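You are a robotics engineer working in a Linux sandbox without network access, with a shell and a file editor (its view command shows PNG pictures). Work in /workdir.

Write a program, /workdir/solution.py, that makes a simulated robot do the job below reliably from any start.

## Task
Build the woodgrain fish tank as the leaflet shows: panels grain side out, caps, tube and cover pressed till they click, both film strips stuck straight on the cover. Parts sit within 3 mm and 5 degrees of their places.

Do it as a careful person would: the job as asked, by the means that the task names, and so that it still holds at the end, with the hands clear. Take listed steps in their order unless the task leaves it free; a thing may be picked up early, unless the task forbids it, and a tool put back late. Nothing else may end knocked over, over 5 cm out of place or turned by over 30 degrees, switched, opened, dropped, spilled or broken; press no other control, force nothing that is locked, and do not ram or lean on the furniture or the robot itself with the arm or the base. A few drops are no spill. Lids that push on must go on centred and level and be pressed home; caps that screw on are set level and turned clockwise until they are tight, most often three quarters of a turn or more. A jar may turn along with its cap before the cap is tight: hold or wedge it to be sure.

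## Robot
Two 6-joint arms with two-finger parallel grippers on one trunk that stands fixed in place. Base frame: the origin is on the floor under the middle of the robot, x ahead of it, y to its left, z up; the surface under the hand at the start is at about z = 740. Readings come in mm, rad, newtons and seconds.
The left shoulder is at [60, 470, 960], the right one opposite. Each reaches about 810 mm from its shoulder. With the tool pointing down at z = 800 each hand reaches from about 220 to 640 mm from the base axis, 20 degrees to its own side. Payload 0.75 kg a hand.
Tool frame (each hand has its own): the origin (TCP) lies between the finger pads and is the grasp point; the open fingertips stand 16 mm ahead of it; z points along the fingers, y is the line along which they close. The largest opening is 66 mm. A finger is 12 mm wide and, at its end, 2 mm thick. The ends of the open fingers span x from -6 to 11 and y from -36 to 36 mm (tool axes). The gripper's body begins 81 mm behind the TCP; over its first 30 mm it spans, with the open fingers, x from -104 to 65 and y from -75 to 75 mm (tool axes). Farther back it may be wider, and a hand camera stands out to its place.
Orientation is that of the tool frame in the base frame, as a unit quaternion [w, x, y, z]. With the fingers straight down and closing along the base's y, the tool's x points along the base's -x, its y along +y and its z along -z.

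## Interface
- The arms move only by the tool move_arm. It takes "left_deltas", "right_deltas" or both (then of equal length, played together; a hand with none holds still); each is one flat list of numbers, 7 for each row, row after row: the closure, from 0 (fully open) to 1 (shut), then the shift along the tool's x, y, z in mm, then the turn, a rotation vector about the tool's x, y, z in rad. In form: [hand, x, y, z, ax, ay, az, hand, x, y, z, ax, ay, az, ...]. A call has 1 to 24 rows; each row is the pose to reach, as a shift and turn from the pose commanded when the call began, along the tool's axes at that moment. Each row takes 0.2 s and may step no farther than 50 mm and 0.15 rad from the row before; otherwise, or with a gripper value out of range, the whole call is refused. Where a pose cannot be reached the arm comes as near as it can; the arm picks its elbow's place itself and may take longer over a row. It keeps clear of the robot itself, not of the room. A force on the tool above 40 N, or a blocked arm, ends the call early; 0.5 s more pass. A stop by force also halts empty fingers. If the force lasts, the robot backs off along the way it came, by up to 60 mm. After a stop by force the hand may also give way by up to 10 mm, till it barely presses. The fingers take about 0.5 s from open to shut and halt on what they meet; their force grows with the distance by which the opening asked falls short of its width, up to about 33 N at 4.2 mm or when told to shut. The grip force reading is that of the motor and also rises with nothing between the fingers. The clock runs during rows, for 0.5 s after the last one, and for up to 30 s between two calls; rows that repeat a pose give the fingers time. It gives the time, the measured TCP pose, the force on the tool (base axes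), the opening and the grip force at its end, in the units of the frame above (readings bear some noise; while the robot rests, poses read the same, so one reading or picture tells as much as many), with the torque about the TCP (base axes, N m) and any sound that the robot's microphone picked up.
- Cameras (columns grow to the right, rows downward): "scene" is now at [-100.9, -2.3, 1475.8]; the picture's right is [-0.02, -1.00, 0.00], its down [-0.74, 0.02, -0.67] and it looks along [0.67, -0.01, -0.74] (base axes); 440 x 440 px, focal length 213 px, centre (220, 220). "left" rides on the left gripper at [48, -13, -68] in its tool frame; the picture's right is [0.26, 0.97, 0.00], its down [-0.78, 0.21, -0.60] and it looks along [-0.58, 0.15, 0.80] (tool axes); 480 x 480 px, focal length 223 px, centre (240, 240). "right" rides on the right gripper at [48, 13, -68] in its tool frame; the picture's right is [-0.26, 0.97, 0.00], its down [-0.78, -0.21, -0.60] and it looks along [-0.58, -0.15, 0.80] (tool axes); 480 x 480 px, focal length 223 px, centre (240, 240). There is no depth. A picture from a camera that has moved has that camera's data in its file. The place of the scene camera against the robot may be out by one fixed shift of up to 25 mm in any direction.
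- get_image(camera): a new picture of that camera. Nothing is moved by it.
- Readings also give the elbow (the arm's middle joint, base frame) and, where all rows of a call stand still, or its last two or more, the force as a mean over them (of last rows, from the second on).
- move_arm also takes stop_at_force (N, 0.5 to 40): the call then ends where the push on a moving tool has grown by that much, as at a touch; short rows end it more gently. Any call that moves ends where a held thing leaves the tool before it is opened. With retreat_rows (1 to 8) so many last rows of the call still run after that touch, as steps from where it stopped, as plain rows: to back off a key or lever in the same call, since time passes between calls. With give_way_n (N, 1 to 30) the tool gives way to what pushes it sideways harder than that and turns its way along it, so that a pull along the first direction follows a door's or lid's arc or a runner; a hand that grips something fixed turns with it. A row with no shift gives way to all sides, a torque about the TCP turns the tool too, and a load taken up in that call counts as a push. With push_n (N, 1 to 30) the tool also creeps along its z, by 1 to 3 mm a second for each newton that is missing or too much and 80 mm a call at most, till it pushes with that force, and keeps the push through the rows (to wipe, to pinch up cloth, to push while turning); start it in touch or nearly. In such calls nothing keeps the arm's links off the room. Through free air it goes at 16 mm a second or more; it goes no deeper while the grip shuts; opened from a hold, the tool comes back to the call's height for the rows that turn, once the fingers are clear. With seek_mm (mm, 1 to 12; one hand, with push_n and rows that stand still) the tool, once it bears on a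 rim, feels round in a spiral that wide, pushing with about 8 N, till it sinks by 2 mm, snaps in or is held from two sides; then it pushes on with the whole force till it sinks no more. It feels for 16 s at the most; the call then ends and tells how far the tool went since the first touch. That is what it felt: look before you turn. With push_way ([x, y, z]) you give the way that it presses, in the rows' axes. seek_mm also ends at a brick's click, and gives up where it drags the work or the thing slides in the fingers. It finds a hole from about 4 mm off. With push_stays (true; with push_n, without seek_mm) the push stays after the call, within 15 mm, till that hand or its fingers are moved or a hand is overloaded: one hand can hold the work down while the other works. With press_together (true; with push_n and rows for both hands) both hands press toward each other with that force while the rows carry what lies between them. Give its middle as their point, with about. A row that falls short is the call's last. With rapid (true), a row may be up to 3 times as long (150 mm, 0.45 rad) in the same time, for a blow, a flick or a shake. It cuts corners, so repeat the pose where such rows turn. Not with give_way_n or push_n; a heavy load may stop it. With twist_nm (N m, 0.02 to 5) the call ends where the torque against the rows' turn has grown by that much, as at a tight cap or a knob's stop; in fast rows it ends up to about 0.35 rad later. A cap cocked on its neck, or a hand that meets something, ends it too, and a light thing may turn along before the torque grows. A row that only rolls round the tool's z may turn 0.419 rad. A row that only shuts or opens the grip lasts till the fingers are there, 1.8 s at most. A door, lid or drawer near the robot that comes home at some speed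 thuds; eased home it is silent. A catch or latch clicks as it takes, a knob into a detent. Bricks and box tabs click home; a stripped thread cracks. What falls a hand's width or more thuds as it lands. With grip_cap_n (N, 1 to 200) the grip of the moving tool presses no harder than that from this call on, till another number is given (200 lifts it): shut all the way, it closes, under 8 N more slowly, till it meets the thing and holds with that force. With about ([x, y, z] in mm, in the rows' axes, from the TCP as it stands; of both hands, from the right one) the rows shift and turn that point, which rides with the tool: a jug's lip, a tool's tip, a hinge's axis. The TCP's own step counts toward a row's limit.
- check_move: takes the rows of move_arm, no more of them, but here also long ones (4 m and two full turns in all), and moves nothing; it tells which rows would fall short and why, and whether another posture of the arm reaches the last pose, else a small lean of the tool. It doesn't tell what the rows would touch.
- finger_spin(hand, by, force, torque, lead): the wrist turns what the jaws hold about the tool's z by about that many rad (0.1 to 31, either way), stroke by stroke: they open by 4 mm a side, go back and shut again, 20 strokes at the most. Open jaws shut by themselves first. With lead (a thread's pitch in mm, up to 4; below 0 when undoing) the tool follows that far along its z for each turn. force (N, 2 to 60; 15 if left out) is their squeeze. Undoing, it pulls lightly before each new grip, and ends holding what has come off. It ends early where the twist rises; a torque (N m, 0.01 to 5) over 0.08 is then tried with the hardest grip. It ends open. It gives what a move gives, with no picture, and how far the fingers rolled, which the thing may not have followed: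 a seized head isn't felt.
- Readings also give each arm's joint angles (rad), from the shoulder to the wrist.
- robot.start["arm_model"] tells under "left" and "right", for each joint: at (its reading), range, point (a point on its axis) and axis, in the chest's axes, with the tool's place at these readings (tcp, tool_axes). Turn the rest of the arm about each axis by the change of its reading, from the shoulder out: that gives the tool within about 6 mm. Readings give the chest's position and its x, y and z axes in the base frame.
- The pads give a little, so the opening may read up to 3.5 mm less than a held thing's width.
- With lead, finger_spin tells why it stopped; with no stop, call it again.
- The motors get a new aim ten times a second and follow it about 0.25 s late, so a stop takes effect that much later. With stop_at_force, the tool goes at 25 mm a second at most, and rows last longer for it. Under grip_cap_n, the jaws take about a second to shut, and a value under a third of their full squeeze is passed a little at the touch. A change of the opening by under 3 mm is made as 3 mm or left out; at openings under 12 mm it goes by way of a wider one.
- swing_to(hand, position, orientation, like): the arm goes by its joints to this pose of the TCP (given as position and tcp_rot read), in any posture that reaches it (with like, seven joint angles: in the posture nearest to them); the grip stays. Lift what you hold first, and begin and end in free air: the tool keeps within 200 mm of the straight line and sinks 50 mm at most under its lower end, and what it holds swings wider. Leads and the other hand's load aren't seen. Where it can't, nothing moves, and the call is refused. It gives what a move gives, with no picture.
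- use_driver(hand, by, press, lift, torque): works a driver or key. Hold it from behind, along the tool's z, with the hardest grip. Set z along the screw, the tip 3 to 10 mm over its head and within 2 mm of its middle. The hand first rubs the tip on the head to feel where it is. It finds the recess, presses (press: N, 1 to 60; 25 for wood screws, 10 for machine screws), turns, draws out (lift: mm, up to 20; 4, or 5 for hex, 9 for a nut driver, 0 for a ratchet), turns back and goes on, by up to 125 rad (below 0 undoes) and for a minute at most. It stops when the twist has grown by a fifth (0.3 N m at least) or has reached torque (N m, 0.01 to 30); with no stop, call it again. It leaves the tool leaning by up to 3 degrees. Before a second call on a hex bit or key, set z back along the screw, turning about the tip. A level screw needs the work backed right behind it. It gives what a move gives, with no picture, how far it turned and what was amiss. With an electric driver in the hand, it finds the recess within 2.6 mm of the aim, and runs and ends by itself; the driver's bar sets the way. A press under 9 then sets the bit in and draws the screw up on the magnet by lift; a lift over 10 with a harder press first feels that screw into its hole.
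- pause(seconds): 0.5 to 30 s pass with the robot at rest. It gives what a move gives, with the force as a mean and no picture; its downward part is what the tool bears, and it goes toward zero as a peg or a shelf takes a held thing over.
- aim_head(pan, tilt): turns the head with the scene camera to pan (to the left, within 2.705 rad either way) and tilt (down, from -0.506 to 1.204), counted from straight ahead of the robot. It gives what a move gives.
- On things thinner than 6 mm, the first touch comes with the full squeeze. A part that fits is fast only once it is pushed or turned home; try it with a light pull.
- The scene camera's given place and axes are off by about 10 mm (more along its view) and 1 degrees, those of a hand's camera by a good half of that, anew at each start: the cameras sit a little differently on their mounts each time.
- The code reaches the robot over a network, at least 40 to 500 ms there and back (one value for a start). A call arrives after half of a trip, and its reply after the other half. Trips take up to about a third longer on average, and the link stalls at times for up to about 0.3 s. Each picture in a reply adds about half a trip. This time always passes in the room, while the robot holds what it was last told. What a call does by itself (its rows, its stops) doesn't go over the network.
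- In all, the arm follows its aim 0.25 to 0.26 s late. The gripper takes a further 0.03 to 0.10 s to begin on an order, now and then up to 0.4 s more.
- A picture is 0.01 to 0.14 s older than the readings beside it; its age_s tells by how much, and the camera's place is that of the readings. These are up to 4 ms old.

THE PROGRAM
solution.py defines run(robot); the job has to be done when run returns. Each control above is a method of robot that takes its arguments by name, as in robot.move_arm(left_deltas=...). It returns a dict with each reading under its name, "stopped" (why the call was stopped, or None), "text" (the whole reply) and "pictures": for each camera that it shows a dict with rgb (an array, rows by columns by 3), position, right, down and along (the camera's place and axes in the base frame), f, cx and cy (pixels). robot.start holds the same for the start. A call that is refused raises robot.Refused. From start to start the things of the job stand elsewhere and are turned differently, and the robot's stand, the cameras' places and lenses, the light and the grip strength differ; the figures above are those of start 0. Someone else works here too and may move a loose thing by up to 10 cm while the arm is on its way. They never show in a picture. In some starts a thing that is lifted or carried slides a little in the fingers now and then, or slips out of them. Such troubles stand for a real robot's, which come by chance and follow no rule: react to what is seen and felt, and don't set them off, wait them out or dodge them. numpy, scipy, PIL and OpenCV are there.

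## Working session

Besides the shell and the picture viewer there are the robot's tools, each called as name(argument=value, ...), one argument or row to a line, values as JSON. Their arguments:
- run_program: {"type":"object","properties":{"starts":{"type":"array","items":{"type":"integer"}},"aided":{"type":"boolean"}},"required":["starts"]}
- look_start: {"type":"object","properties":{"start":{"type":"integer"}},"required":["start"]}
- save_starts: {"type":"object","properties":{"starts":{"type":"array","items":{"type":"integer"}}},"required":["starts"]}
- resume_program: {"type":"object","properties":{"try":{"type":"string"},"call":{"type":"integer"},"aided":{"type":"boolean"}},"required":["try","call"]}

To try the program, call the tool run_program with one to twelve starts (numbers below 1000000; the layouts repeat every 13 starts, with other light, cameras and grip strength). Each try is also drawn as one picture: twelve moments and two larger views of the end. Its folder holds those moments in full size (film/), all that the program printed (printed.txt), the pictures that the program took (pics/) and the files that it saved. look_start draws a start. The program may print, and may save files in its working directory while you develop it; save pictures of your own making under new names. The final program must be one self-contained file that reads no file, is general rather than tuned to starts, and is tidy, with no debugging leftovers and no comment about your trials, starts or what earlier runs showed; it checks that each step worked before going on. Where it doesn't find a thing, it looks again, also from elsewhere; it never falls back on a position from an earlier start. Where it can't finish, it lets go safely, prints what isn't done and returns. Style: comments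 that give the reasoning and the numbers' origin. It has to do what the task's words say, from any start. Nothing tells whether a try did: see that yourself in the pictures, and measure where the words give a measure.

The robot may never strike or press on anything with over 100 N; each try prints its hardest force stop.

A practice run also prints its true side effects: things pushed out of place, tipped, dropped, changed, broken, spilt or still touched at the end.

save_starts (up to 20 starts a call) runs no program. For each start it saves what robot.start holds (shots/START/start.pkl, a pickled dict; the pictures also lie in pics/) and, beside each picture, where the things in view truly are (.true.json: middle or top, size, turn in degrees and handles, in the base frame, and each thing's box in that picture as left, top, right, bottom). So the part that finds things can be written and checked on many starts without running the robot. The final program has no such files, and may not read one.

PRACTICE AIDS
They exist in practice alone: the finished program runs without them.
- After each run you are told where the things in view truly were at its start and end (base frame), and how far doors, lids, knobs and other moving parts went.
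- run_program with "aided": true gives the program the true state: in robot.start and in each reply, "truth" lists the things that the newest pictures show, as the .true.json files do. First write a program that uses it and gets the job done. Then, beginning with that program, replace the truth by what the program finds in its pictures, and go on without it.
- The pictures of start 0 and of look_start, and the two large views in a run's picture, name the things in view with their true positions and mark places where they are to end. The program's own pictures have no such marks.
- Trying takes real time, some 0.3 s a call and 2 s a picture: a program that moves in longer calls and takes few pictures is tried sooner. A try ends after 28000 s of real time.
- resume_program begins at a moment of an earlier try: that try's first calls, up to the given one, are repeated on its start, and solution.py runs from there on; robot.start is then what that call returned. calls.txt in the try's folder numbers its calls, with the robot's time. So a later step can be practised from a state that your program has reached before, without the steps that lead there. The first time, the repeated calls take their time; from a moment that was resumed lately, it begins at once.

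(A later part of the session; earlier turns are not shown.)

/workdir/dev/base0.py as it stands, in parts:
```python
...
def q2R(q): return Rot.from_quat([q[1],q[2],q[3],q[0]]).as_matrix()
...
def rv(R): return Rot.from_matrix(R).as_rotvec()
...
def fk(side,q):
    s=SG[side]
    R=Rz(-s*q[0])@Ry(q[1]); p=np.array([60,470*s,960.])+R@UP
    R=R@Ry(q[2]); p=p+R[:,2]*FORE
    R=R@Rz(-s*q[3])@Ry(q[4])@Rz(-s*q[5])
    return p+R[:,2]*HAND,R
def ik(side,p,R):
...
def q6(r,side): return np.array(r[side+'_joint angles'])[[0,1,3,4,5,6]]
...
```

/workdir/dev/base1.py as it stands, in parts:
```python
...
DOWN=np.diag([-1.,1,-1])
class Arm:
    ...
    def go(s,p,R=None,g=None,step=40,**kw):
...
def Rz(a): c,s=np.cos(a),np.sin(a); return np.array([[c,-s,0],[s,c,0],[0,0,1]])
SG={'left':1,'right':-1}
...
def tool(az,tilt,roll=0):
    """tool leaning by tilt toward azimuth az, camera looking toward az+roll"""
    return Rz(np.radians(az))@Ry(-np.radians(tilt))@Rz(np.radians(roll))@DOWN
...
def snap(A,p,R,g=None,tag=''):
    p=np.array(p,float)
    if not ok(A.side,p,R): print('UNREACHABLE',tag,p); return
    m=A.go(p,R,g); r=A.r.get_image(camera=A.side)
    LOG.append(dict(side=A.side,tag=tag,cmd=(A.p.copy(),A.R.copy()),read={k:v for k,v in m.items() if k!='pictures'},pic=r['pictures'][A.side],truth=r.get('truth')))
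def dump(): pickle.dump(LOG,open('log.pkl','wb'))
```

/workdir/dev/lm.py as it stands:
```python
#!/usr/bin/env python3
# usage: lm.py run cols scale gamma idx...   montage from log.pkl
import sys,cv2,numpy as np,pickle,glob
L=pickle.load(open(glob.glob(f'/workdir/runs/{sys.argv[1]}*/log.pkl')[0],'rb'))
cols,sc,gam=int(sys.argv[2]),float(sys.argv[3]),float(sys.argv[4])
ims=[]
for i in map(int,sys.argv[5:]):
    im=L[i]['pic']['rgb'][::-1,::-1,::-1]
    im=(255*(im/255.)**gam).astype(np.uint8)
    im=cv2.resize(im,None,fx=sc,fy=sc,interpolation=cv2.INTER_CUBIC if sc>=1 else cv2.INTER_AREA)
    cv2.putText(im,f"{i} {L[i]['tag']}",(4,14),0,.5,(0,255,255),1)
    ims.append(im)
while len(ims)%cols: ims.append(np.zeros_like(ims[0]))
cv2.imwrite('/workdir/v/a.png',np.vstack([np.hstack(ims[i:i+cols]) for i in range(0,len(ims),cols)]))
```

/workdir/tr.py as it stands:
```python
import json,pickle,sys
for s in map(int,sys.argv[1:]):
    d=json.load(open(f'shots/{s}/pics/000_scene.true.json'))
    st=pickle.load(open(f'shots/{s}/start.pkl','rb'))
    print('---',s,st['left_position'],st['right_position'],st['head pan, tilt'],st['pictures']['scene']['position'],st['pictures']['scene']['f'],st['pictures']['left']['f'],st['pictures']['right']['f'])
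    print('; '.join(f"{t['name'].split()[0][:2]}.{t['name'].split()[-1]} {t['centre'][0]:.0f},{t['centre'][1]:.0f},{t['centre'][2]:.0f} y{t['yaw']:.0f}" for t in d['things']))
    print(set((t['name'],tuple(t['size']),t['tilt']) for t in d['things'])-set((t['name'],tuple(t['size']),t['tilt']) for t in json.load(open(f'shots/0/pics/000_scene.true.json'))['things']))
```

```bash
cd /workdir; cat > t.py <<'E'
exec(open('dev/base0.py').read())
import glob
def jac(side,q):
    p,R=fk(side,q); J=np.zeros((6,6))
    for i in range(6):
        d=np.zeros(6); d[i]=1e-5
        p2,R2=fk(side,q+d); J[:3,i]=(p2-p)/1e-5; J[3:,i]=rv(R2@R.T)/1e-5
    return J
def qm(r,s):
    q=q6(r,s); p,R=fk(s,q); J=jac(s,q)
    A=np.vstack([J[:3]/.05,J[3:]/.0006,np.eye(6)/.0006]); b=np.r_[(r[s+'_position']-p)/.05,rv(q2R(r[s+'_tcp_rot'])@R.T)/.0006,np.zeros(6)]
    return q+np.linalg.lstsq(A,b,rcond=None)[0]
L=pickle.load(open(sorted(glob.glob('runs/*/log.pkl'))[-1],'rb'))
q0=ik('left',*L[0]['cmd']); p0=L[0]['cmd'][0]
from itertools import groupby
f=lambda v,n=0:' '.join(f'{x:.{n}f}' for x in v)
for tag,g in groupby(L,lambda l:l['tag']):
    g=list(g)
    Q=(np.array([qm(l['read'],'left') for l in g])-q0)*1000
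    if tag[0]=='j':
        j=int(tag[1]); print(tag,':',f(Q[:,j],1),'| rng',f(np.ptp(Q,axis=0)))
E
python3 t.py
```

```text
j01 0.007 : 3.5 3.5 3.4 3.4 4.3 4.5 8.3 8.1 8.5 10.3 13.3 14.9 15.6 17.4 19.5 20.4 | rng 17 5 4 6 4 8
j0-1 0.007 : 20.5 20.5 20.5 18.7 18.6 17.5 13.8 13.3 12.7 10.8 8.8 8.2 7.1 4.8 3.3 1.4 | rng 19 3 4 6 4 2
j21 0.007 : -0.7 -0.4 3.4 4.1 4.5 5.1 6.3 7.3 8.5 7.9 8.1 10.5 11.0 16.4 18.6 14.0 | rng 1 2 19 5 14 4
j2-1 0.007 : 14.6 14.6 10.0 9.7 8.7 9.4 9.8 9.6 9.0 2.7 2.4 3.3 2.9 1.8 0.8 -4.2 | rng 1 2 19 6 8 1
j31 0.007 : 0.1 10.0 10.2 10.2 10.2 10.2 10.3 14.3 17.0 17.3 18.3 18.0 18.0 19.3 19.3 19.0 | rng 1 2 4 19 2 5
j3-1 0.007 : 20.1 20.1 20.1 19.7 19.7 19.6 20.3 17.7 17.2 17.1 17.1 8.0 8.0 8.0 8.2 8.2 | rng 1 1 6 12 7 7
j41 0.007 : 4.5 4.1 8.2 9.5 9.5 9.2 9.3 10.0 19.6 20.3 20.4 20.4 21.0 21.1 21.8 21.0 | rng 1 1 5 5 18 3
j4-1 0.007 : 21.7 21.8 22.8 22.7 22.8 22.9 22.9 21.4 21.6 21.5 13.7 13.1 13.0 10.4 10.4 10.4 | rng 1 1 4 3 13 1
j51 0.007 : 0.6 8.0 8.1 7.3 8.8 8.7 9.0 12.4 12.4 12.5 15.9 17.8 21.3 21.3 21.1 26.9 | rng 1 1 3 10 8 26
j5-1 0.007 : 21.2 20.8 21.5 21.5 19.4 19.5 19.5 13.1 11.0 11.0 11.0 11.3 3.7 3.7 3.7 3.7 | rng 1 1 4 7 5 18
j01 0.012 : -0.7 -0.4 1.1 2.6 2.9 4.4 7.0 9.2 10.3 13.7 14.0 13.9 14.2 17.5 18.1 19.2 | rng 20 1 4 9 5 9
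j0-1 0.012 : 19.4 19.1 19.0 18.3 17.6 15.4 13.3 13.2 12.7 10.9 8.5 8.0 7.2 6.7 4.2 4.0 | rng 15 1 3 9 8 10
j21 0.012 : -1.2 -1.4 -1.2 -1.0 6.3 6.2 6.2 7.6 7.4 6.5 7.6 10.6 11.2 11.8 14.6 18.8 | rng 2 1 20 3 8 2
j2-1 0.012 : 18.8 18.8 18.4 15.9 10.0 11.0 10.3 10.1 9.8 8.5 4.5 3.4 3.2 2.3 0.8 -0.5 | rng 1 1 19 5 6 9
j31 0.012 : 5.1 6.3 4.8 9.9 5.1 14.9 13.1 15.7 14.5 16.7 17.0 16.4 21.8 24.1 25.6 25.6 | rng 1 1 5 21 3 9
j3-1 0.012 : 25.6 25.6 21.9 22.4 22.4 22.4 17.1 16.4 16.3 11.2 13.6 13.6 9.9 7.4 7.4 1.1 | rng 1 1 6 25 6 5
j41 0.012 : 6.2 6.6 7.2 7.2 7.2 14.3 16.4 19.8 19.8 19.6 19.7 19.9 24.5 25.4 25.3 26.3 | rng 1 1 2 3 20 6
j4-1 0.012 : 25.1 26.1 26.6 25.6 25.4 21.1 22.9 20.2 14.3 14.4 15.5 14.4 7.7 9.5 9.3 9.3 | rng 1 1 2 6 19 9
j51 0.012 : 5.6 10.9 8.7 8.9 8.9 14.5 14.5 16.1 17.3 20.1 21.6 21.6 23.9 23.9 26.6 29.9 | rng 1 1 4 7 3 24
j5-1 0.012 : 21.4 24.6 21.0 18.6 18.4 17.0 12.6 17.3 12.3 14.1 14.1 13.9 8.7 6.9 8.0 -1.7 | rng 1 1 5 8 10 26
j01 0.02 : 0.5 1.3 3.8 4.3 5.8 6.8 8.3 11.5 11.9 12.1 14.5 14.5 15.3 18.3 20.5 20.7 | rng 20 1 6 7 9 9
j0-1 0.02 : 21.2 20.7 20.0 18.3 16.9 15.3 14.1 13.0 10.8 10.6 8.1 7.9 5.8 3.8 2.4 2.1 | rng 19 1 4 9 8 9
j21 0.02 : -3.0 -3.0 -2.5 -2.4 -1.2 -0.3 1.0 1.3 2.2 3.9 3.6 7.7 9.3 9.4 14.9 14.7 | rng 3 2 18 8 8 8
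j2-1 0.02 : 14.1 13.4 13.3 13.5 12.2 11.4 11.2 11.0 9.6 7.9 7.7 4.0 2.3 2.2 0.8 -0.2 | rng 1 1 14 6 7 6
j31 0.02 : 2.0 2.8 4.6 11.2 7.1 13.4 14.8 16.8 14.8 16.1 16.3 18.1 20.9 20.4 23.9 24.5 | rng 1 2 3 23 10 9
j3-1 0.02 : 20.7 21.8 21.1 20.1 17.4 14.9 11.3 15.0 13.7 15.4 12.9 10.5 5.9 5.3 3.1 -1.2 | rng 1 1 3 23 6 11
j41 0.02 : 7.9 6.9 11.6 12.0 13.3 15.9 17.5 19.5 20.1 21.1 25.3 27.1 26.9 23.6 27.2 31.8 | rng 1 1 5 6 25 8
j4-1 0.02 : 31.6 27.1 26.9 27.3 25.7 22.8 22.9 21.5 16.3 16.6 16.3 11.4 11.5 11.1 9.6 1.2 | rng 1 1 4 7 30 6
j51 0.02 : 3.7 7.1 8.1 9.3 9.1 15.0 14.6 17.5 23.0 15.8 20.2 19.6 21.3 24.5 33.9 32.0 | rng 1 1 3 4 6 30
j5-1 0.02 : 26.7 22.0 24.4 22.8 16.1 21.6 17.6 12.5 12.9 15.5 12.3 12.1 3.3 6.9 5.5 1.2 | rng 1 1 4 9 8 26
```

```bash
cd /workdir; sed -i '/^for tag,g in groupby/,$d' t.py; cp t.py dev/an.py; cat >> t.py <<'E'
for tag,g in groupby(L,lambda l:l['tag']):
    g=list(g)
    P=np.array([l['read']['left_position']-l['cmd'][0] for l in g])@Rz(-.72)
    W=np.array([rv(q2R(l['read']['left_tcp_rot'])@l['cmd'][1].T) for l in g])@Rz(-.72)*1000
    if tag[0]=='j' and tag[-2:]!='12':
        print(tag,P[4:].mean(0),P[4:].std(0),W[4:].mean(0),W[4:].std(0))
        if tag=='j5-1 0.02': print(P.T,W.T.round(0))
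E
python3 t.py
```

```text
j01 0.007 [-0.17  1.53  2.98] [0.29 0.45 0.47] [-2.54 -2.59  5.27] [1.57 0.92 1.14]
j0-1 0.007 [ 0.24 -1.44  1.3 ] [0.37 0.37 0.68] [-2.69 -1.03  1.27] [1.06 1.65 1.15]
j21 0.007 [ 0.76 -0.86  1.16] [0.37 0.12 0.51] [-3.61 -1.42  1.96] [0.62 2.46 1.44]
j2-1 0.007 [-0.59 -0.73 -0.83] [0.39 0.19 0.68] [-4.21  5.92  3.2 ] [1.94 1.84 1.16]
j31 0.007 [-0.27 -0.4  -0.66] [0.23 0.31 0.3 ] [-0.99  6.21  2.18] [1.62 1.22 1.26]
j3-1 0.007 [ 0.07 -1.45 -1.46] [0.28 0.36 0.52] [-5.6   5.26  0.88] [2.04 1.24 1.72]
j41 0.007 [-0.04 -0.86 -2.17] [0.77 0.13 0.45] [-3.89  3.94  1.7 ] [0.76 3.34 1.41]
j4-1 0.007 [-0.83 -0.74 -1.79] [0.47 0.24 0.21] [-4.99  9.29  3.18] [1.33 1.88 0.6 ]
j51 0.007 [-0.16 -0.89 -1.85] [0.14 0.16 0.26] [-6.06  5.03  2.28] [0.93 1.61 1.47]
j5-1 0.007 [ 0.08 -0.21 -1.82] [0.14 0.36 0.34] [-5.56  4.91  5.33] [2.05 0.7  1.73]
j01 0.02 [-0.37  1.04 -2.11] [0.34 0.36 0.43] [-3.26  6.86  9.37] [1.54 1.77 1.34]
j0-1 0.02 [ 0.27 -1.16 -1.57] [0.44 0.59 0.38] [-4.29  4.1   5.18] [2.47 1.98 1.81]
j21 0.02 [ 0.6  -0.64 -0.4 ] [0.25 0.48 0.39] [-5.43  4.74  6.03] [1.91 1.41 1.69]
j2-1 0.02 [-0.96 -0.55 -3.28] [0.18 0.28 0.34] [-2.97  9.27  5.94] [1.96 1.01 1.65]
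j31 0.02 [-0.58 -0.78 -3.03] [0.39 0.26 0.34] [-2.89  7.63  5.54] [1.93 1.78 2.01]
j3-1 0.02 [-0.59 -1.15 -2.66] [0.34 0.44 0.17] [-3.3  7.8  4.7] [1.98 1.57 2.11]
j41 0.02 [-0.73 -0.67 -2.12] [0.33 0.25 0.42] [-3.96  7.66  5.06] [1.03 1.16 2.08]
j4-1 0.02 [-0.79 -0.53 -2.03] [0.3  0.38 0.24] [-3.96  8.62  5.36] [2.09 1.64 1.36]
j51 0.02 [-0.75 -0.49 -2.37] [0.18 0.15 0.22] [-2.68  8.2   5.61] [1.   1.2  3.08]
j5-1 0.02 [-0.33 -0.41 -2.35] [0.21 0.46 0.4 ] [-4.22  4.84  4.87] [1.84 1.5  1.95]
[[-0.56 -0.07  0.05 -0.08 -0.13 -0.19 -0.23 -0.46 -0.61 -0.65 -0.21 -0.09 -0.44 -0.68 -0.13 -0.12]
 [-1.03 -1.13 -1.42 -0.21 -0.91  0.37 -0.2  -0.54 -0.67 -0.17  0.08 -0.35 -1.32 -0.59  0.15 -0.77]
 [-1.7  -1.6  -2.   -2.1  -1.9  -2.   -2.4  -2.5  -2.5  -2.5  -1.3  -2.5  -2.7  -2.6  -2.7  -2.6 ]] [[-4. -7. -9. -3. -5. -2. -3. -4. -4. -3. -2. -4. -9. -6. -2. -5.]
 [ 8.  4.  3.  4.  5.  5.  4.  6.  6.  7.  5.  2.  4.  8.  3.  4.]
 [ 6.  2.  7.  6.  2.  7.  6.  3.  5.  8.  5.  7.  1.  6.  5.  4.]]
```

```bash
cd /workdir
cat dev/base1.py > solution.py; cat >> solution.py <<'E'
def run(robot):
    L=Arm(robot,'left'); R=Arm(robot,'right')
    for A,o in ((L,R),(R,L)):
        s=SG[A.side]
        o.go([300,-400*s,1050],DOWN)
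        for g in (0,.25,.5,.75,.9,1):
            snap(A,[655,50+70*s,900],tool(-15*s,50),g=g,tag='open')
            print(g,A.last[A.side+'_width'])
        A.go([330,200*s,1050],DOWN,g=0)
    # the left camera looks at the right hand
    for g in (0,.75):
      for roll in (0,45,90,180):
        R.go([420,-30,1000],tool(roll-90+0,0) if roll<180 else tool(90,0),g=g)
        for p,t in (([420,110,1040],45),([420,80,980],60)):
            snap(L,p,tool(-90,t),tag=f'side{roll}')
    R.go([420,-30,1000],tool(180,0))
    for p,t in (([420,110,1040],45),([420,80,980],60)):
            snap(L,p,tool(-90,t),tag=f'side')
    dump()
E
```

```text
(no output)
```

run_program(
  starts=[2,10],
  aided=true,
)

```text
start 2: the program ran to its end; ended at 86 s after 61 calls; force stops 0; side effects: none; picture: runs/008_start2/film.png
truly, at the start (base frame, mm): fish tank plinth middle [500.0, 50.0, 777.0], turned -90.0 degrees; long woodgrain panel middle [394.0, 330.0, 777.0], turned -90.0 degrees; long woodgrain panel middle [432.0, 330.0, 777.0], turned -90.0 degrees; short woodgrain panel middle [318.0, 330.0, 777.0], turned -90.0 degrees; short woodgrain panel middle [356.0, 330.0, 777.0], turned -90.0 degrees; small clear tank middle [537.0, 320.0, 809.0], turned -90.0 degrees; small tank hood middle [540.0, -250.0, 764.0], turned -90.0 degrees; small woodgrain film strip middle [310.0, 50.0, 772.0], turned -90.0 degrees; small woodgrain film strip middle [365.0, 50.0, 772.0], turned -90.0 degrees; corner cap middle [366.0, 191.0, 758.0], turned 52.0 degrees; corner cap middle [359.0, -83.0, 758.0], turned 98.0 degrees; corner cap middle [415.0, -102.0, 758.0], turned -90.0 degrees; corner cap middle [364.0, -127.0, 758.0], turned 159.0 degrees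; lamp tube middle [335.0, -250.0, 768.0], turned -90.0 degrees; light cover middle [417.0, -250.0, 764.0], turned -90.0 degrees; waxed film block middle [338.0, 50.0, 761.0], turned -90.0 degrees
truly, at the end (base frame, mm): fish tank plinth middle [500.0, 50.0, 777.0], turned -90.0 degrees; long woodgrain panel middle [394.0, 330.0, 777.0], turned -90.0 degrees; long woodgrain panel middle [432.0, 330.0, 777.0], turned -90.0 degrees; short woodgrain panel middle [318.0, 330.0, 777.0], turned -90.0 degrees; short woodgrain panel middle [356.0, 330.0, 777.0], turned -90.0 degrees; small clear tank middle [537.0, 320.0, 809.0], turned -90.0 degrees; small tank hood middle [540.0, -250.0, 764.0], turned -90.0 degrees; small woodgrain film strip middle [310.0, 50.0, 772.0], turned -90.0 degrees; small woodgrain film strip middle [365.0, 50.0, 772.0], turned -90.0 degrees; corner cap middle [366.0, 191.0, 758.0], turned 52.0 degrees; corner cap middle [359.0, -83.0, 758.0], turned 98.0 degrees; corner cap middle [415.0, -102.0, 758.0], turned -90.0 degrees; corner cap middle [364.0, -127.0, 758.0], turned 159.0 degrees; lamp tube middle [335.0, -250.0, 768.0], turned -90.0 degrees; light cover middle [417.0, -250.0, 764.0], turned -90.0 degrees; green project board middle [445.0, 50.0, 744.0], turned -90.0 degrees
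0 66.0
0.25 50.0
0.5 33.0
0.75 17.0
0.9 6.1
1 0.0
UNREACHABLE open [655. -20. 900.]
0 66.0
UNREACHABLE open [655. -20. 900.]
0.25 66.0
UNREACHABLE open [655. -20. 900.]
0.5 66.0
UNREACHABLE open [655. -20. 900.]
0.75 66.0
UNREACHABLE open [655. -20. 900.]
0.9 66.0
UNREACHABLE open [655. -20. 900.]
1 66.0

start 10: the program ran to its end; ended at 65 s after 61 calls; force stops 0; side effects: none; picture: runs/008_start10/film.png
truly, at the start (base frame, mm): fish tank plinth middle [500.0, 50.0, 777.0], turned -90.0 degrees; long woodgrain panel middle [394.0, 330.0, 777.0], turned -90.0 degrees; long woodgrain panel middle [432.0, 330.0, 777.0], turned -90.0 degrees; short woodgrain panel middle [318.0, 330.0, 777.0], turned -90.0 degrees; short woodgrain panel middle [356.0, 330.0, 777.0], turned -90.0 degrees; small clear tank middle [537.0, 320.0, 809.0], turned -90.0 degrees; small tank hood middle [590.0, -252.0, 764.0], turned -5.0 degrees; small woodgrain film strip middle [310.0, 50.0, 772.0], turned -90.0 degrees; small woodgrain film strip middle [365.0, 50.0, 772.0], turned -90.0 degrees; corner cap middle [286.0, -157.0, 758.0], turned 114.0 degrees; corner cap middle [426.0, -113.0, 758.0], turned -43.0 degrees; corner cap middle [525.0, -123.0, 758.0], turned 102.0 degrees; corner cap middle [471.0, -126.0, 758.0], turned 11.0 degrees; lamp tube middle [335.0, -250.0, 768.0], turned -90.0 degrees; light cover middle [417.0, -250.0, 764.0], turned -90.0 degrees; waxed film block middle [338.0, 50.0, 761.0], turned -90.0 degrees
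truly, at the end (base frame, mm): fish tank plinth middle [500.0, 50.0, 777.0], turned -90.0 degrees; long woodgrain panel middle [394.0, 330.0, 777.0], turned -90.0 degrees; long woodgrain panel middle [432.0, 330.0, 777.0], turned -90.0 degrees; short woodgrain panel middle [318.0, 330.0, 777.0], turned -90.0 degrees; short woodgrain panel middle [356.0, 330.0, 777.0], turned -90.0 degrees; small clear tank middle [537.0, 320.0, 809.0], turned -90.0 degrees; small tank hood middle [590.0, -252.0, 764.0], turned -5.0 degrees; small woodgrain film strip middle [310.0, 50.0, 772.0], turned -90.0 degrees; small woodgrain film strip middle [365.0, 50.0, 772.0], turned -90.0 degrees; corner cap middle [286.0, -157.0, 758.0], turned 114.0 degrees; corner cap middle [426.0, -113.0, 758.0], turned -43.0 degrees; corner cap middle [525.0, -123.0, 758.0], turned 102.0 degrees; corner cap middle [471.0, -126.0, 758.0], turned 11.0 degrees; lamp tube middle [335.0, -250.0, 768.0], turned -90.0 degrees; light cover middle [417.0, -250.0, 764.0], turned -90.0 degrees; green project board middle [445.0, 50.0, 744.0], turned -90.0 degrees
0 66.0
0.25 49.9
0.5 33.0
0.75 16.1
0.9 6.0
1 0.0
UNREACHABLE open [655. -20. 900.]
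0 66.0
UNREACHABLE open [655. -20. 900.]
0.25 66.0
UNREACHABLE open [655. -20. 900.]
0.5 66.0
UNREACHABLE open [655. -20. 900.]
0.75 66.0
UNREACHABLE open [655. -20. 900.]
0.9 66.0
UNREACHABLE open [655. -20. 900.]
1 66.0
```

```bash
cd /workdir; python3 -c "
import pickle
L=pickle.load(open('runs/008_start2/log.pkl','rb')); print([(i,l['tag']) for i,l in enumerate(L)])"
```

```text
[(0, 'open'), (1, 'open'), (2, 'open'), (3, 'open'), (4, 'open'), (5, 'open'), (6, 'side0'), (7, 'side0'), (8, 'side45'), (9, 'side45'), (10, 'side90'), (11, 'side90'), (12, 'side180'), (13, 'side180'), (14, 'side0'), (15, 'side0'), (16, 'side45'), (17, 'side45'), (18, 'side90'), (19, 'side90'), (20, 'side180'), (21, 'side180'), (22, 'side'), (23, 'side')]
```

```bash
cd /workdir; dev/lm.py 008_start10 4 1 0.55 0 2 3 4 7 9 11 13 6 10 18 22
```

```text
(no output)
```

View /workdir/v/a.png

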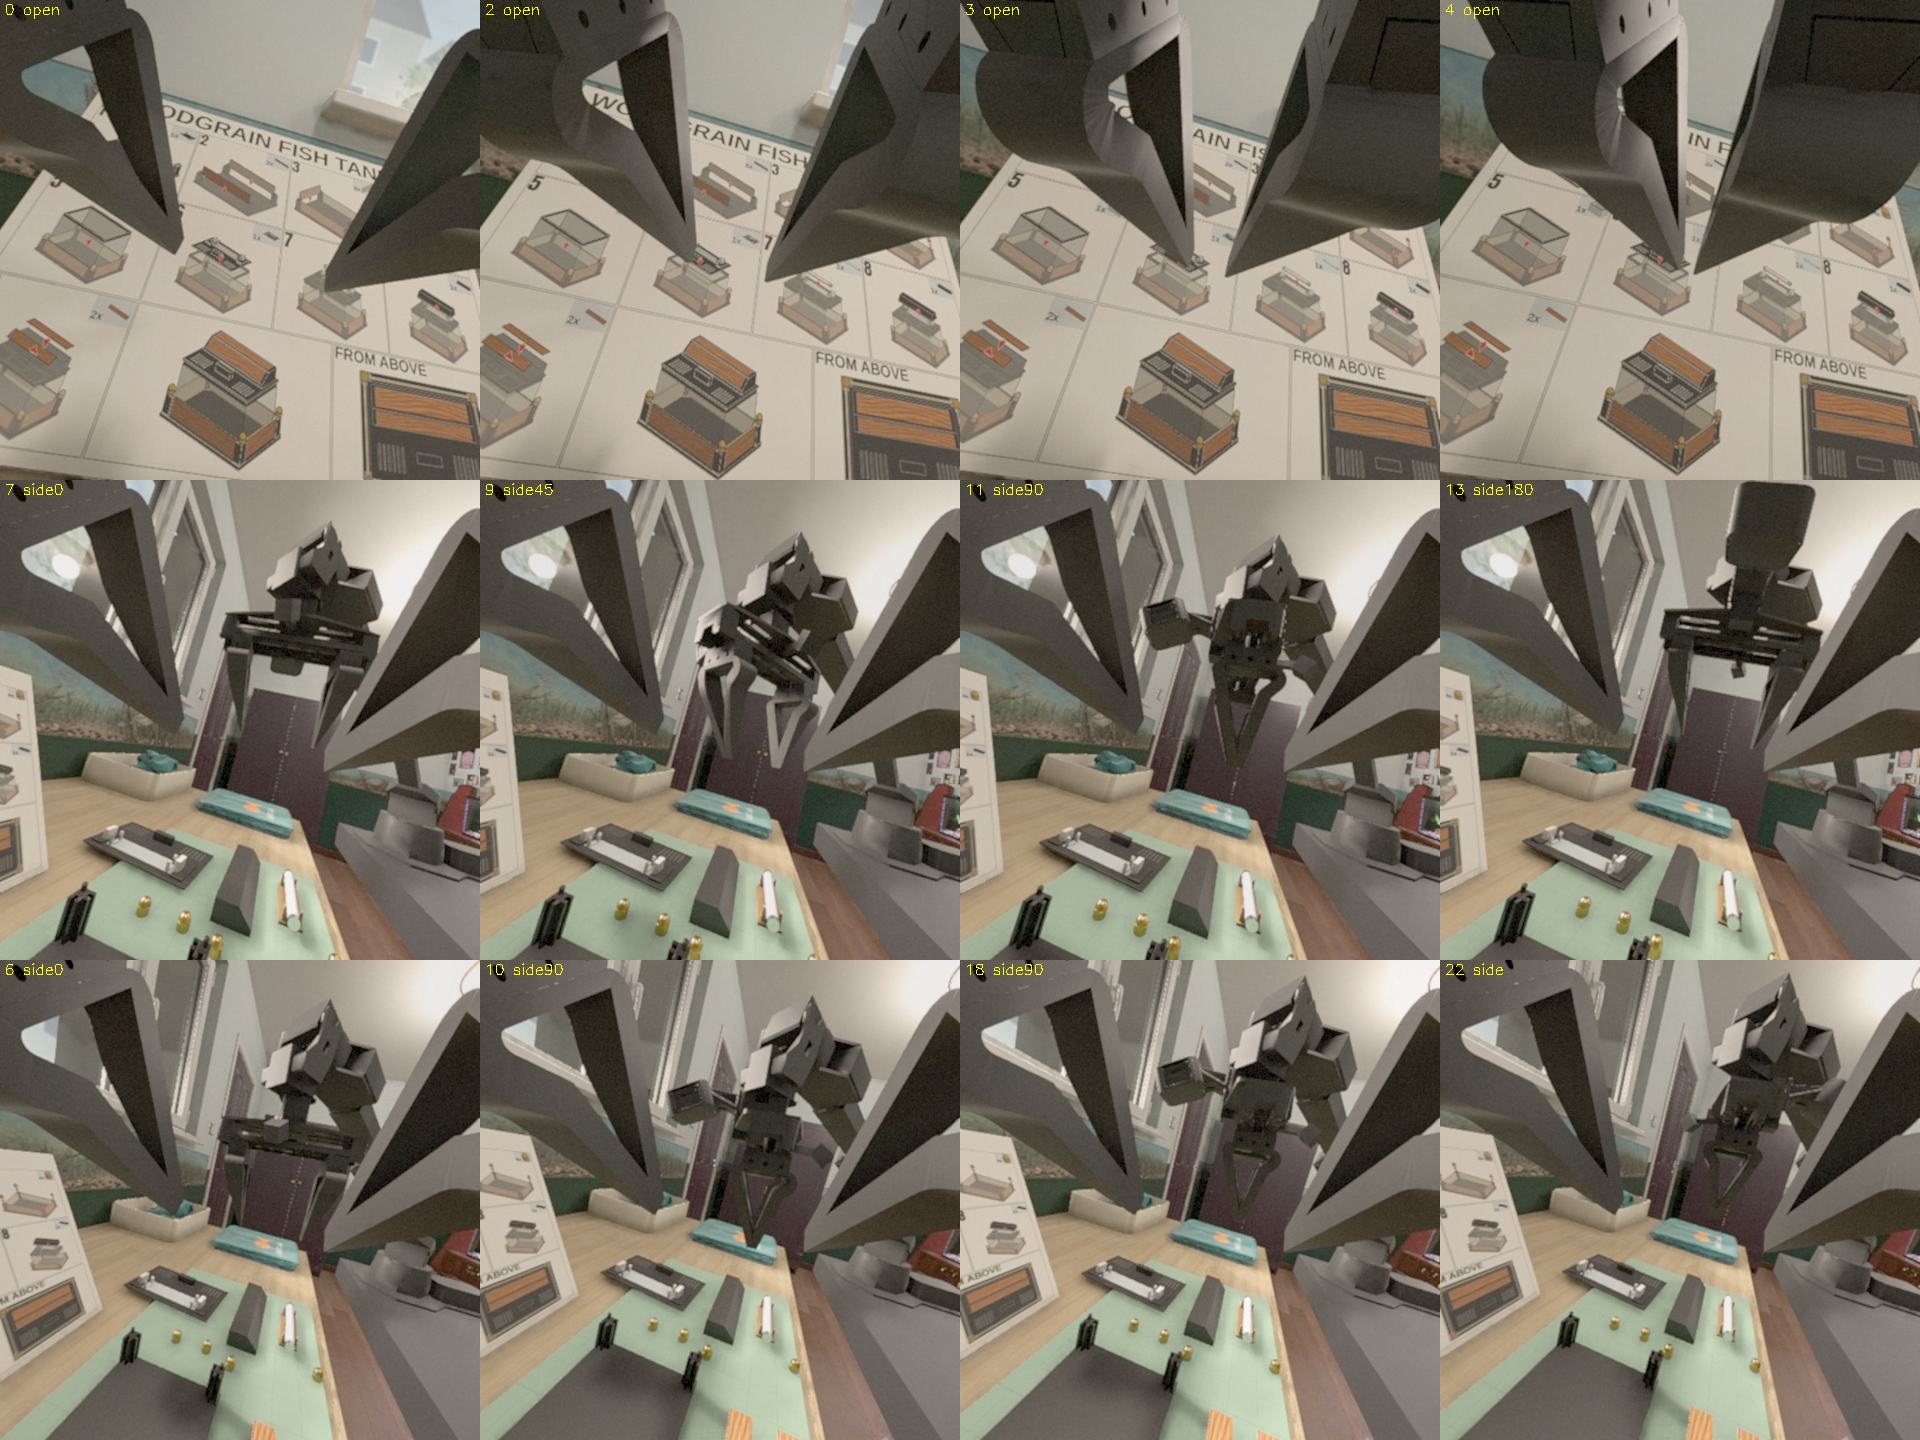

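```bash
cd /workdir; mkdir -p src; cat > src/10_geom.py <<'E'
import copy
import itertools

import cv2
import numpy as np
from scipy import ndimage
from scipy.spatial import ConvexHull
from scipy.spatial.transform import Rotation

DEG = np.pi / 180
EX, EY, EZ = np.eye(3)


# ----------------------------------------------------------------------------
# Poses (4 x 4 matrices, mm) and twists (shift, then rotation vector)
# ----------------------------------------------------------------------------

def unit(v):
    v = np.asarray(v, float)
    return v / (np.linalg.norm(v, axis=-1, keepdims=True) + 1e-12)


def shift(x=0.0, y=0.0, z=0.0):
    T = np.eye(4)
    T[:3, 3] = x, y, z
    return T


def turn(axis, angle):
    """A turn about axis 0, 1 or 2."""
    i, j = (axis + 1) % 3, (axis + 2) % 3
    T = np.eye(4)
    T[i, i] = T[j, j] = np.cos(angle)
    T[j, i] = np.sin(angle)
    T[i, j] = -T[j, i]
    return T


def inv(T):
    out = np.eye(4)
    out[:3, :3] = T[:3, :3].T
    out[:3, 3] = -T[:3, :3].T @ T[:3, 3]
    return out


def apply(T, points):
    return np.asarray(points, float) @ T[:3, :3].T + T[:3, 3]


def twist(v):
    T = shift(*v[:3])
    T[:3, :3] = cv2.Rodrigues(np.array(v[3:], float))[0]
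    return T


def untwist(T):
    return np.r_[T[:3, 3], Rotation.from_matrix(T[:3, :3]).as_rotvec()]


def adjoint(T):
    """Turns a small twist in the frame T into one about the base's origin."""
    A = np.zeros((6, 6))
    A[:3, :3] = A[3:, 3:] = T[:3, :3]
    A[:3, 3:] = np.cross(T[:3, 3], T[:3, :3].T).T
    return A


def yaw_of(T):
    return np.arctan2(T[1, 0] - T[0, 1], T[0, 0] + T[1, 1])


def wrap(angle):
    return (angle + np.pi) % (2 * np.pi) - np.pi


# ----------------------------------------------------------------------------
# Kinematics. The lengths are the distances between the joints' points in
# robot.start["arm_model"]; its third joint is a dummy and is left out.
# ----------------------------------------------------------------------------

SIDE = {"left": 1, "right": -1}
UPPER_ARM = np.array([59.55, 0.0, 300.0])
FOREARM, HAND = 300.0, 199.75


def shoulder(side):
    return np.array([60.0, 470.0 * SIDE[side], 960.0])


def chain(side, q):
    """The tool's pose, and each joint's axis and a point on it."""
    s = SIDE[side]
    upper = shift(*shoulder(side)) @ turn(2, -s * q[0]) @ turn(1, q[1])
    fore = upper @ shift(*UPPER_ARM) @ turn(1, q[2])
    wrist = fore @ shift(z=FOREARM) @ turn(2, -s * q[3]) @ turn(1, q[4])
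    tool = wrist @ turn(2, -s * q[5]) @ shift(z=HAND)
    axes = np.array([-s * EZ, upper[:3, 1], fore[:3, 1], -s * fore[:3, 2], wrist[:3, 1], -s * wrist[:3, 2]])
    points = np.array([T[:3, 3] for T in (upper, upper, fore, wrist, wrist, wrist)])
    return tool, axes, points


def forward(side, q):
    return chain(side, q)[0]


def jacobian(side, q, about=None):
    """Shift of a point (the TCP if none is given) and turn, in base axes, per joint."""
    tool, axes, points = chain(side, q)
    about = tool[:3, 3] if about is None else about
    return np.vstack([np.cross(axes, about - points).T, axes.T])


def inverse(side, T):
    """Joint angles (elbow up, wrist bent down) for one pose or a stack of poses.

    A pose out of reach gives the stretched arm, which no joint limit used here admits."""
    s = SIDE[side]
    w = T[..., :3, 3] - HAND * T[..., :3, 2] - shoulder(side)
    heading = np.arctan2(w[..., 1], w[..., 0])
    upper, crook = np.linalg.norm(UPPER_ARM), np.arctan2(UPPER_ARM[0], UPPER_ARM[2])
    bend = np.arccos(np.clip(((w * w).sum(-1) - upper ** 2 - FOREARM ** 2) / (2 * upper * FOREARM), -1, 1))
    lean = (np.arctan2(np.hypot(w[..., 0], w[..., 1]), w[..., 2])
            - np.arctan2(FOREARM * np.sin(bend), upper + FOREARM * np.cos(bend)))
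    ch, sh, cp, sp = np.cos(heading), np.sin(heading), np.cos(lean + bend), np.sin(lean + bend)
    fore = np.stack([np.stack(axis, -1) for axis in
                     ((ch * cp, sh * cp, -sp), (-sh, ch, 0 * ch), (ch * sp, sh * sp, cp))], -2)
    M = fore @ T[..., :3, :3]
    return np.stack([-s * heading, lean - crook, bend + crook, -s * np.arctan2(M[..., 1, 2], M[..., 0, 2]),
                     np.arccos(np.clip(M[..., 2, 2], -1, 1)), -s * np.arctan2(M[..., 2, 1], -M[..., 2, 0])], -1)


def read_joints(side, reply):
    """The joint readings come in steps of 0.1 degrees (1 mm at the tool); the TCP
    reading is ten times finer, so both are fitted together."""
    q = np.array(reply[side + "_joint angles"], float)[[0, 1, 3, 4, 5, 6]]
    tool, J = forward(side, q), jacobian(side, q)
    read = Rotation.from_quat(np.roll(reply[side + "_tcp_rot"], -1))
    turned = (read * Rotation.from_matrix(tool[:3, :3]).inv()).as_rotvec()
    mm, rad = 0.05, 0.0006
    A = np.vstack([J[:3] / mm, J[3:] / rad, np.eye(6) / rad])
    b = np.r_[(reply[side + "_position"] - tool[:3, 3]) / mm, turned / rad, np.zeros(6)]
    return q + np.linalg.lstsq(A, b, rcond=None)[0]


E
cat > dev/fingers.py <<'E'
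exec(open('/workdir/src/10_geom.py').read())
import pickle,glob
np.set_printoptions(precision=2, suppress=True, linewidth=170)
def campose(p):
    T=np.eye(4); T[:3,:3]=Rotation.from_matrix(np.array([p['right'],p['down'],p['along']]).T).as_matrix(); T[:3,3]=p['position']; return T
if __name__=='__main__':
  for s in range(13):
    st=pickle.load(open(f'/workdir/shots/{s}/start.pkl','rb'))
    print(s,*[untwist(inv(forward(side,read_joints(side,st)))@campose(st['pictures'][side]))*[1,1,1,57.3,57.3,57.3] for side in SIDE])
  L=pickle.load(open('/workdir/runs/005_start3/log.pkl','rb'))
  for side in SIDE:
    V=np.array([untwist(inv(forward(side,read_joints(side,l['read'])))@campose(l['pic']))*[1,1,1,57.3,57.3,57.3] for l in L if l['side']==side])
    print(V.mean(0),V.std(0),np.abs(V-V.mean(0)).max(0))
E
python3 dev/fingers.py
```

```text
0 [ 47.37 -12.46 -67.9  -31.31 -23.93  72.45] [ 48.15  11.6  -67.87 -25.78 -33.34 100.88]
1 [ 47.28 -12.73 -68.05 -31.24 -23.96  72.34] [ 48.16  11.76 -67.89 -25.67 -33.34 100.78]
2 [ 47.28 -12.76 -68.16 -31.21 -23.95  72.37] [ 48.49  12.18 -67.93 -25.79 -33.38 100.84]
3 [ 47.37 -12.75 -68.09 -31.07 -24.05  72.31] [ 47.41  11.11 -67.75 -25.55 -33.56 100.75]
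4 [ 47.14 -12.71 -67.92 -31.22 -23.88  72.41] [ 48.    11.52 -68.03 -25.6  -33.3  100.86]
5 [ 47.51 -12.54 -67.98 -31.25 -23.99  72.48] [ 47.43  11.72 -67.9  -25.69 -33.44 100.89]
6 [ 47.52 -12.83 -68.07 -31.16 -23.95  72.41] [ 49.16  13.03 -68.32 -25.73 -33.36 100.78]
7 [ 47.7  -12.75 -68.09 -31.26 -24.08  72.39] [ 46.46  13.24 -68.19 -25.86 -33.45 100.86]
8 [ 47.14 -12.39 -68.14 -31.22 -24.01  72.42] [ 47.62  11.62 -67.95 -25.7  -33.35 100.83]
9 [ 47.2  -12.57 -68.15 -31.17 -24.06  72.4 ] [ 47.9   11.34 -67.91 -25.64 -33.39 100.87]
10 [ 47.68 -12.71 -67.95 -31.04 -23.93  72.27] [ 48.32  11.99 -67.96 -25.54 -33.43 100.66]
11 [ 47.56 -12.48 -67.9  -31.21 -24.04  72.36] [ 46.91  13.49 -68.1  -25.72 -33.46 100.78]
12 [ 47.92 -12.61 -68.17 -31.19 -23.9   72.4 ] [ 47.73  14.19 -67.98 -25.59 -33.36 100.81]
[ 47.42 -12.48 -68.   -31.16 -24.08  72.31] [0.31 0.33 0.17 0.09 0.08 0.09] [0.81 1.14 0.64 0.24 0.26 0.27]
[ 48.25  12.19 -68.2  -25.62 -33.36 100.76] [0.98 0.9  0.43 0.12 0.15 0.1 ] [2.25 1.92 0.99 0.23 0.29 0.23]
```

save_starts(
  starts=[13,14,15,16,17,18,19,20,21,22,23,24,25,26,27,28,29,30,31,32],
)

```text
shots/13: start.pkl, pics/000_scene.true.json, pics/000_right.true.json, pics/000_left.true.json
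shots/14: start.pkl, pics/000_scene.true.json, pics/000_right.true.json, pics/000_left.true.json
shots/15: start.pkl, pics/000_scene.true.json, pics/000_right.true.json, pics/000_left.true.json
shots/16: start.pkl, pics/000_scene.true.json, pics/000_right.true.json, pics/000_left.true.json
shots/17: start.pkl, pics/000_scene.true.json, pics/000_right.true.json, pics/000_left.true.json
shots/18: start.pkl, pics/000_scene.true.json, pics/000_right.true.json, pics/000_left.true.json
shots/19: start.pkl, pics/000_scene.true.json, pics/000_right.true.json, pics/000_left.true.json
shots/20: start.pkl, pics/000_scene.true.json, pics/000_right.true.json, pics/000_left.true.json
shots/21: start.pkl, pics/000_scene.true.json, pics/000_right.true.json, pics/000_left.true.json
shots/22: start.pkl, pics/000_scene.true.json, pics/000_right.true.json, pics/000_left.true.json
shots/23: start.pkl, pics/000_scene.true.json, pics/000_right.true.json, pics/000_left.true.json
shots/24: start.pkl, pics/000_scene.true.json, pics/000_right.true.json, pics/000_left.true.json
shots/25: start.pkl, pics/000_scene.true.json, pics/000_right.true.json, pics/000_left.true.json
shots/26: start.pkl, pics/000_scene.true.json, pics/000_right.true.json, pics/000_left.true.json
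shots/27: start.pkl, pics/000_scene.true.json, pics/000_right.true.json, pics/000_left.true.json
shots/28: start.pkl, pics/000_scene.true.json, pics/000_right.true.json, pics/000_left.true.json
shots/29: start.pkl, pics/000_scene.true.json, pics/000_right.true.json, pics/000_left.true.json
shots/30: start.pkl, pics/000_scene.true.json, pics/000_right.true.json, pics/000_left.true.json
shots/31: start.pkl, pics/000_scene.true.json, pics/000_right.true.json, pics/000_left.true.json
shots/32: start.pkl, pics/000_scene.true.json, pics/000_right.true.json, pics/000_left.true.json
```

```bash
cd /workdir; python3 tr.py 13 14 18 26 27 31 | grep -v '^set\|^{'
```

```text
--- 13 [327.3, 136.5, 1045.4] [271.2, -104.0, 1073.8] [-0.08, 0.78] [ -97.3   -8.8 1481.3] 195.1 223.1 223.1
fi.plinth 509,30,777 y-90; lo.panel 394,280,777 y-90; lo.panel 432,280,777 y-90; sh.panel 318,280,777 y-90; sh.panel 356,280,777 y-90; sm.tank 537,270,809 y-90; sm.hood 530,-344,764 y92; sm.strip 310,0,772 y-90; sm.strip 365,0,772 y-90; co.cap 318,111,758 y-24; co.cap 344,-188,758 y-176; co.cap 697,-268,749 y96; co.cap 374,-146,758 y137; la.tube 335,-300,768 y-90; li.cover 401,-342,764 y88; wa.block 338,0,761 y-90
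--- 14 [334.3, 116.3, 986.2] [336.5, -110.1, 1028.4] [0.01, 0.846] [-1.0210e+02  1.1000e+00  1.4741e+03] 202.7 223.1 223.1
fi.plinth 548,47,777 y-89; lo.panel 439,326,777 y-89; lo.panel 477,326,777 y-89; sh.panel 363,325,777 y-89; sh.panel 401,326,777 y-89; sm.tank 582,318,809 y-89; sm.hood 630,-256,764 y-10; sm.strip 358,45,772 y-89; sm.strip 413,46,772 y-89; co.cap 366,-59,758 y-95; co.cap 420,-128,758 y9; co.cap 455,-133,758 y-104; co.cap 580,-110,758 y71; la.tube 386,-254,768 y-89; li.cover 468,-334,764 y-88; wa.block 385,46,761 y-89
--- 18 [376.4, 182.6, 1015.5] [328.6, -131.2, 986.8] [0.159, 1.058] [-122.4   13.6 1453.9] 173.4 223.1 223.1
fi.plinth 483,122,777 y-84; lo.panel 394,380,777 y-90; lo.panel 432,380,777 y-90; sh.panel 318,380,777 y-90; sh.panel 356,380,777 y-90; sm.tank 537,370,809 y-90; sm.hood 599,-252,764 y179; sm.strip 310,100,772 y-90; sm.strip 365,100,772 y-90; co.cap 323,-89,758 y101; co.cap 588,-48,758 y33; co.cap 605,-101,758 y-17; co.cap 633,-131,748 y-104; la.tube 335,-200,768 y-90; li.cover 417,-200,764 y-90; wo.rest 335,-200,761 y-90
--- 26 [331.4, 124.9, 989.5] [317.2, -158.4, 1084.4] [-0.063, 1.004] [-116.2   -5.7 1458.7] 223.6 223.1 223.1
fi.plinth 509,30,777 y-90; lo.panel 394,280,777 y-90; lo.panel 432,280,777 y-90; sh.panel 318,280,777 y-90; sh.panel 356,280,777 y-90; sm.tank 537,270,809 y-90; sm.hood 530,-344,764 y92; sm.strip 310,0,772 y-90; sm.strip 365,0,772 y-90; co.cap 318,111,758 y-24; co.cap 344,-188,758 y-176; co.cap 697,-268,749 y96; co.cap 374,-146,758 y137; la.tube 335,-300,768 y-90; li.cover 401,-342,764 y88; wa.block 338,0,761 y-90
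--- 27 [381.8, 170.3, 989.6] [324.0, -143.6, 1056.9] [-0.023, 0.689] [ -90.7   -2.8 1491.7] 187.9 223.1 223.1
fi.plinth 548,47,777 y-89; lo.panel 440,326,777 y-89; lo.panel 478,326,777 y-89; sh.panel 364,325,777 y-89; sh.panel 402,326,777 y-89; sm.tank 582,317,809 y-89; sm.hood 630,-256,764 y-10; sm.strip 358,45,772 y-89; sm.strip 413,46,772 y-89; co.cap 366,-59,758 y-95; co.cap 419,-128,758 y9; co.cap 455,-133,758 y-104; co.cap 580,-110,758 y71; la.tube 386,-255,768 y-89; li.cover 467,-334,764 y-88; wa.block 385,45,761 y-89
--- 31 [323.8, 143.6, 1002.4] [335.8, -112.3, 1002.0] [0.241, 0.899] [-109.4   24.  1468.7] 170.1 223.1 223.1
fi.plinth 483,122,777 y-84; lo.panel 394,380,777 y-90; lo.panel 432,380,777 y-90; sh.panel 318,380,777 y-90; sh.panel 356,380,777 y-90; sm.tank 537,370,809 y-90; sm.hood 599,-252,764 y179; sm.strip 310,100,772 y-90; sm.strip 365,100,772 y-90; co.cap 323,-89,758 y101; co.cap 588,-48,758 y33; co.cap 605,-101,758 y-17; co.cap 633,-131,748 y-104; la.tube 335,-200,768 y-90; li.cover 417,-200,764 y-90; wa.block 338,100,761 y-90
```

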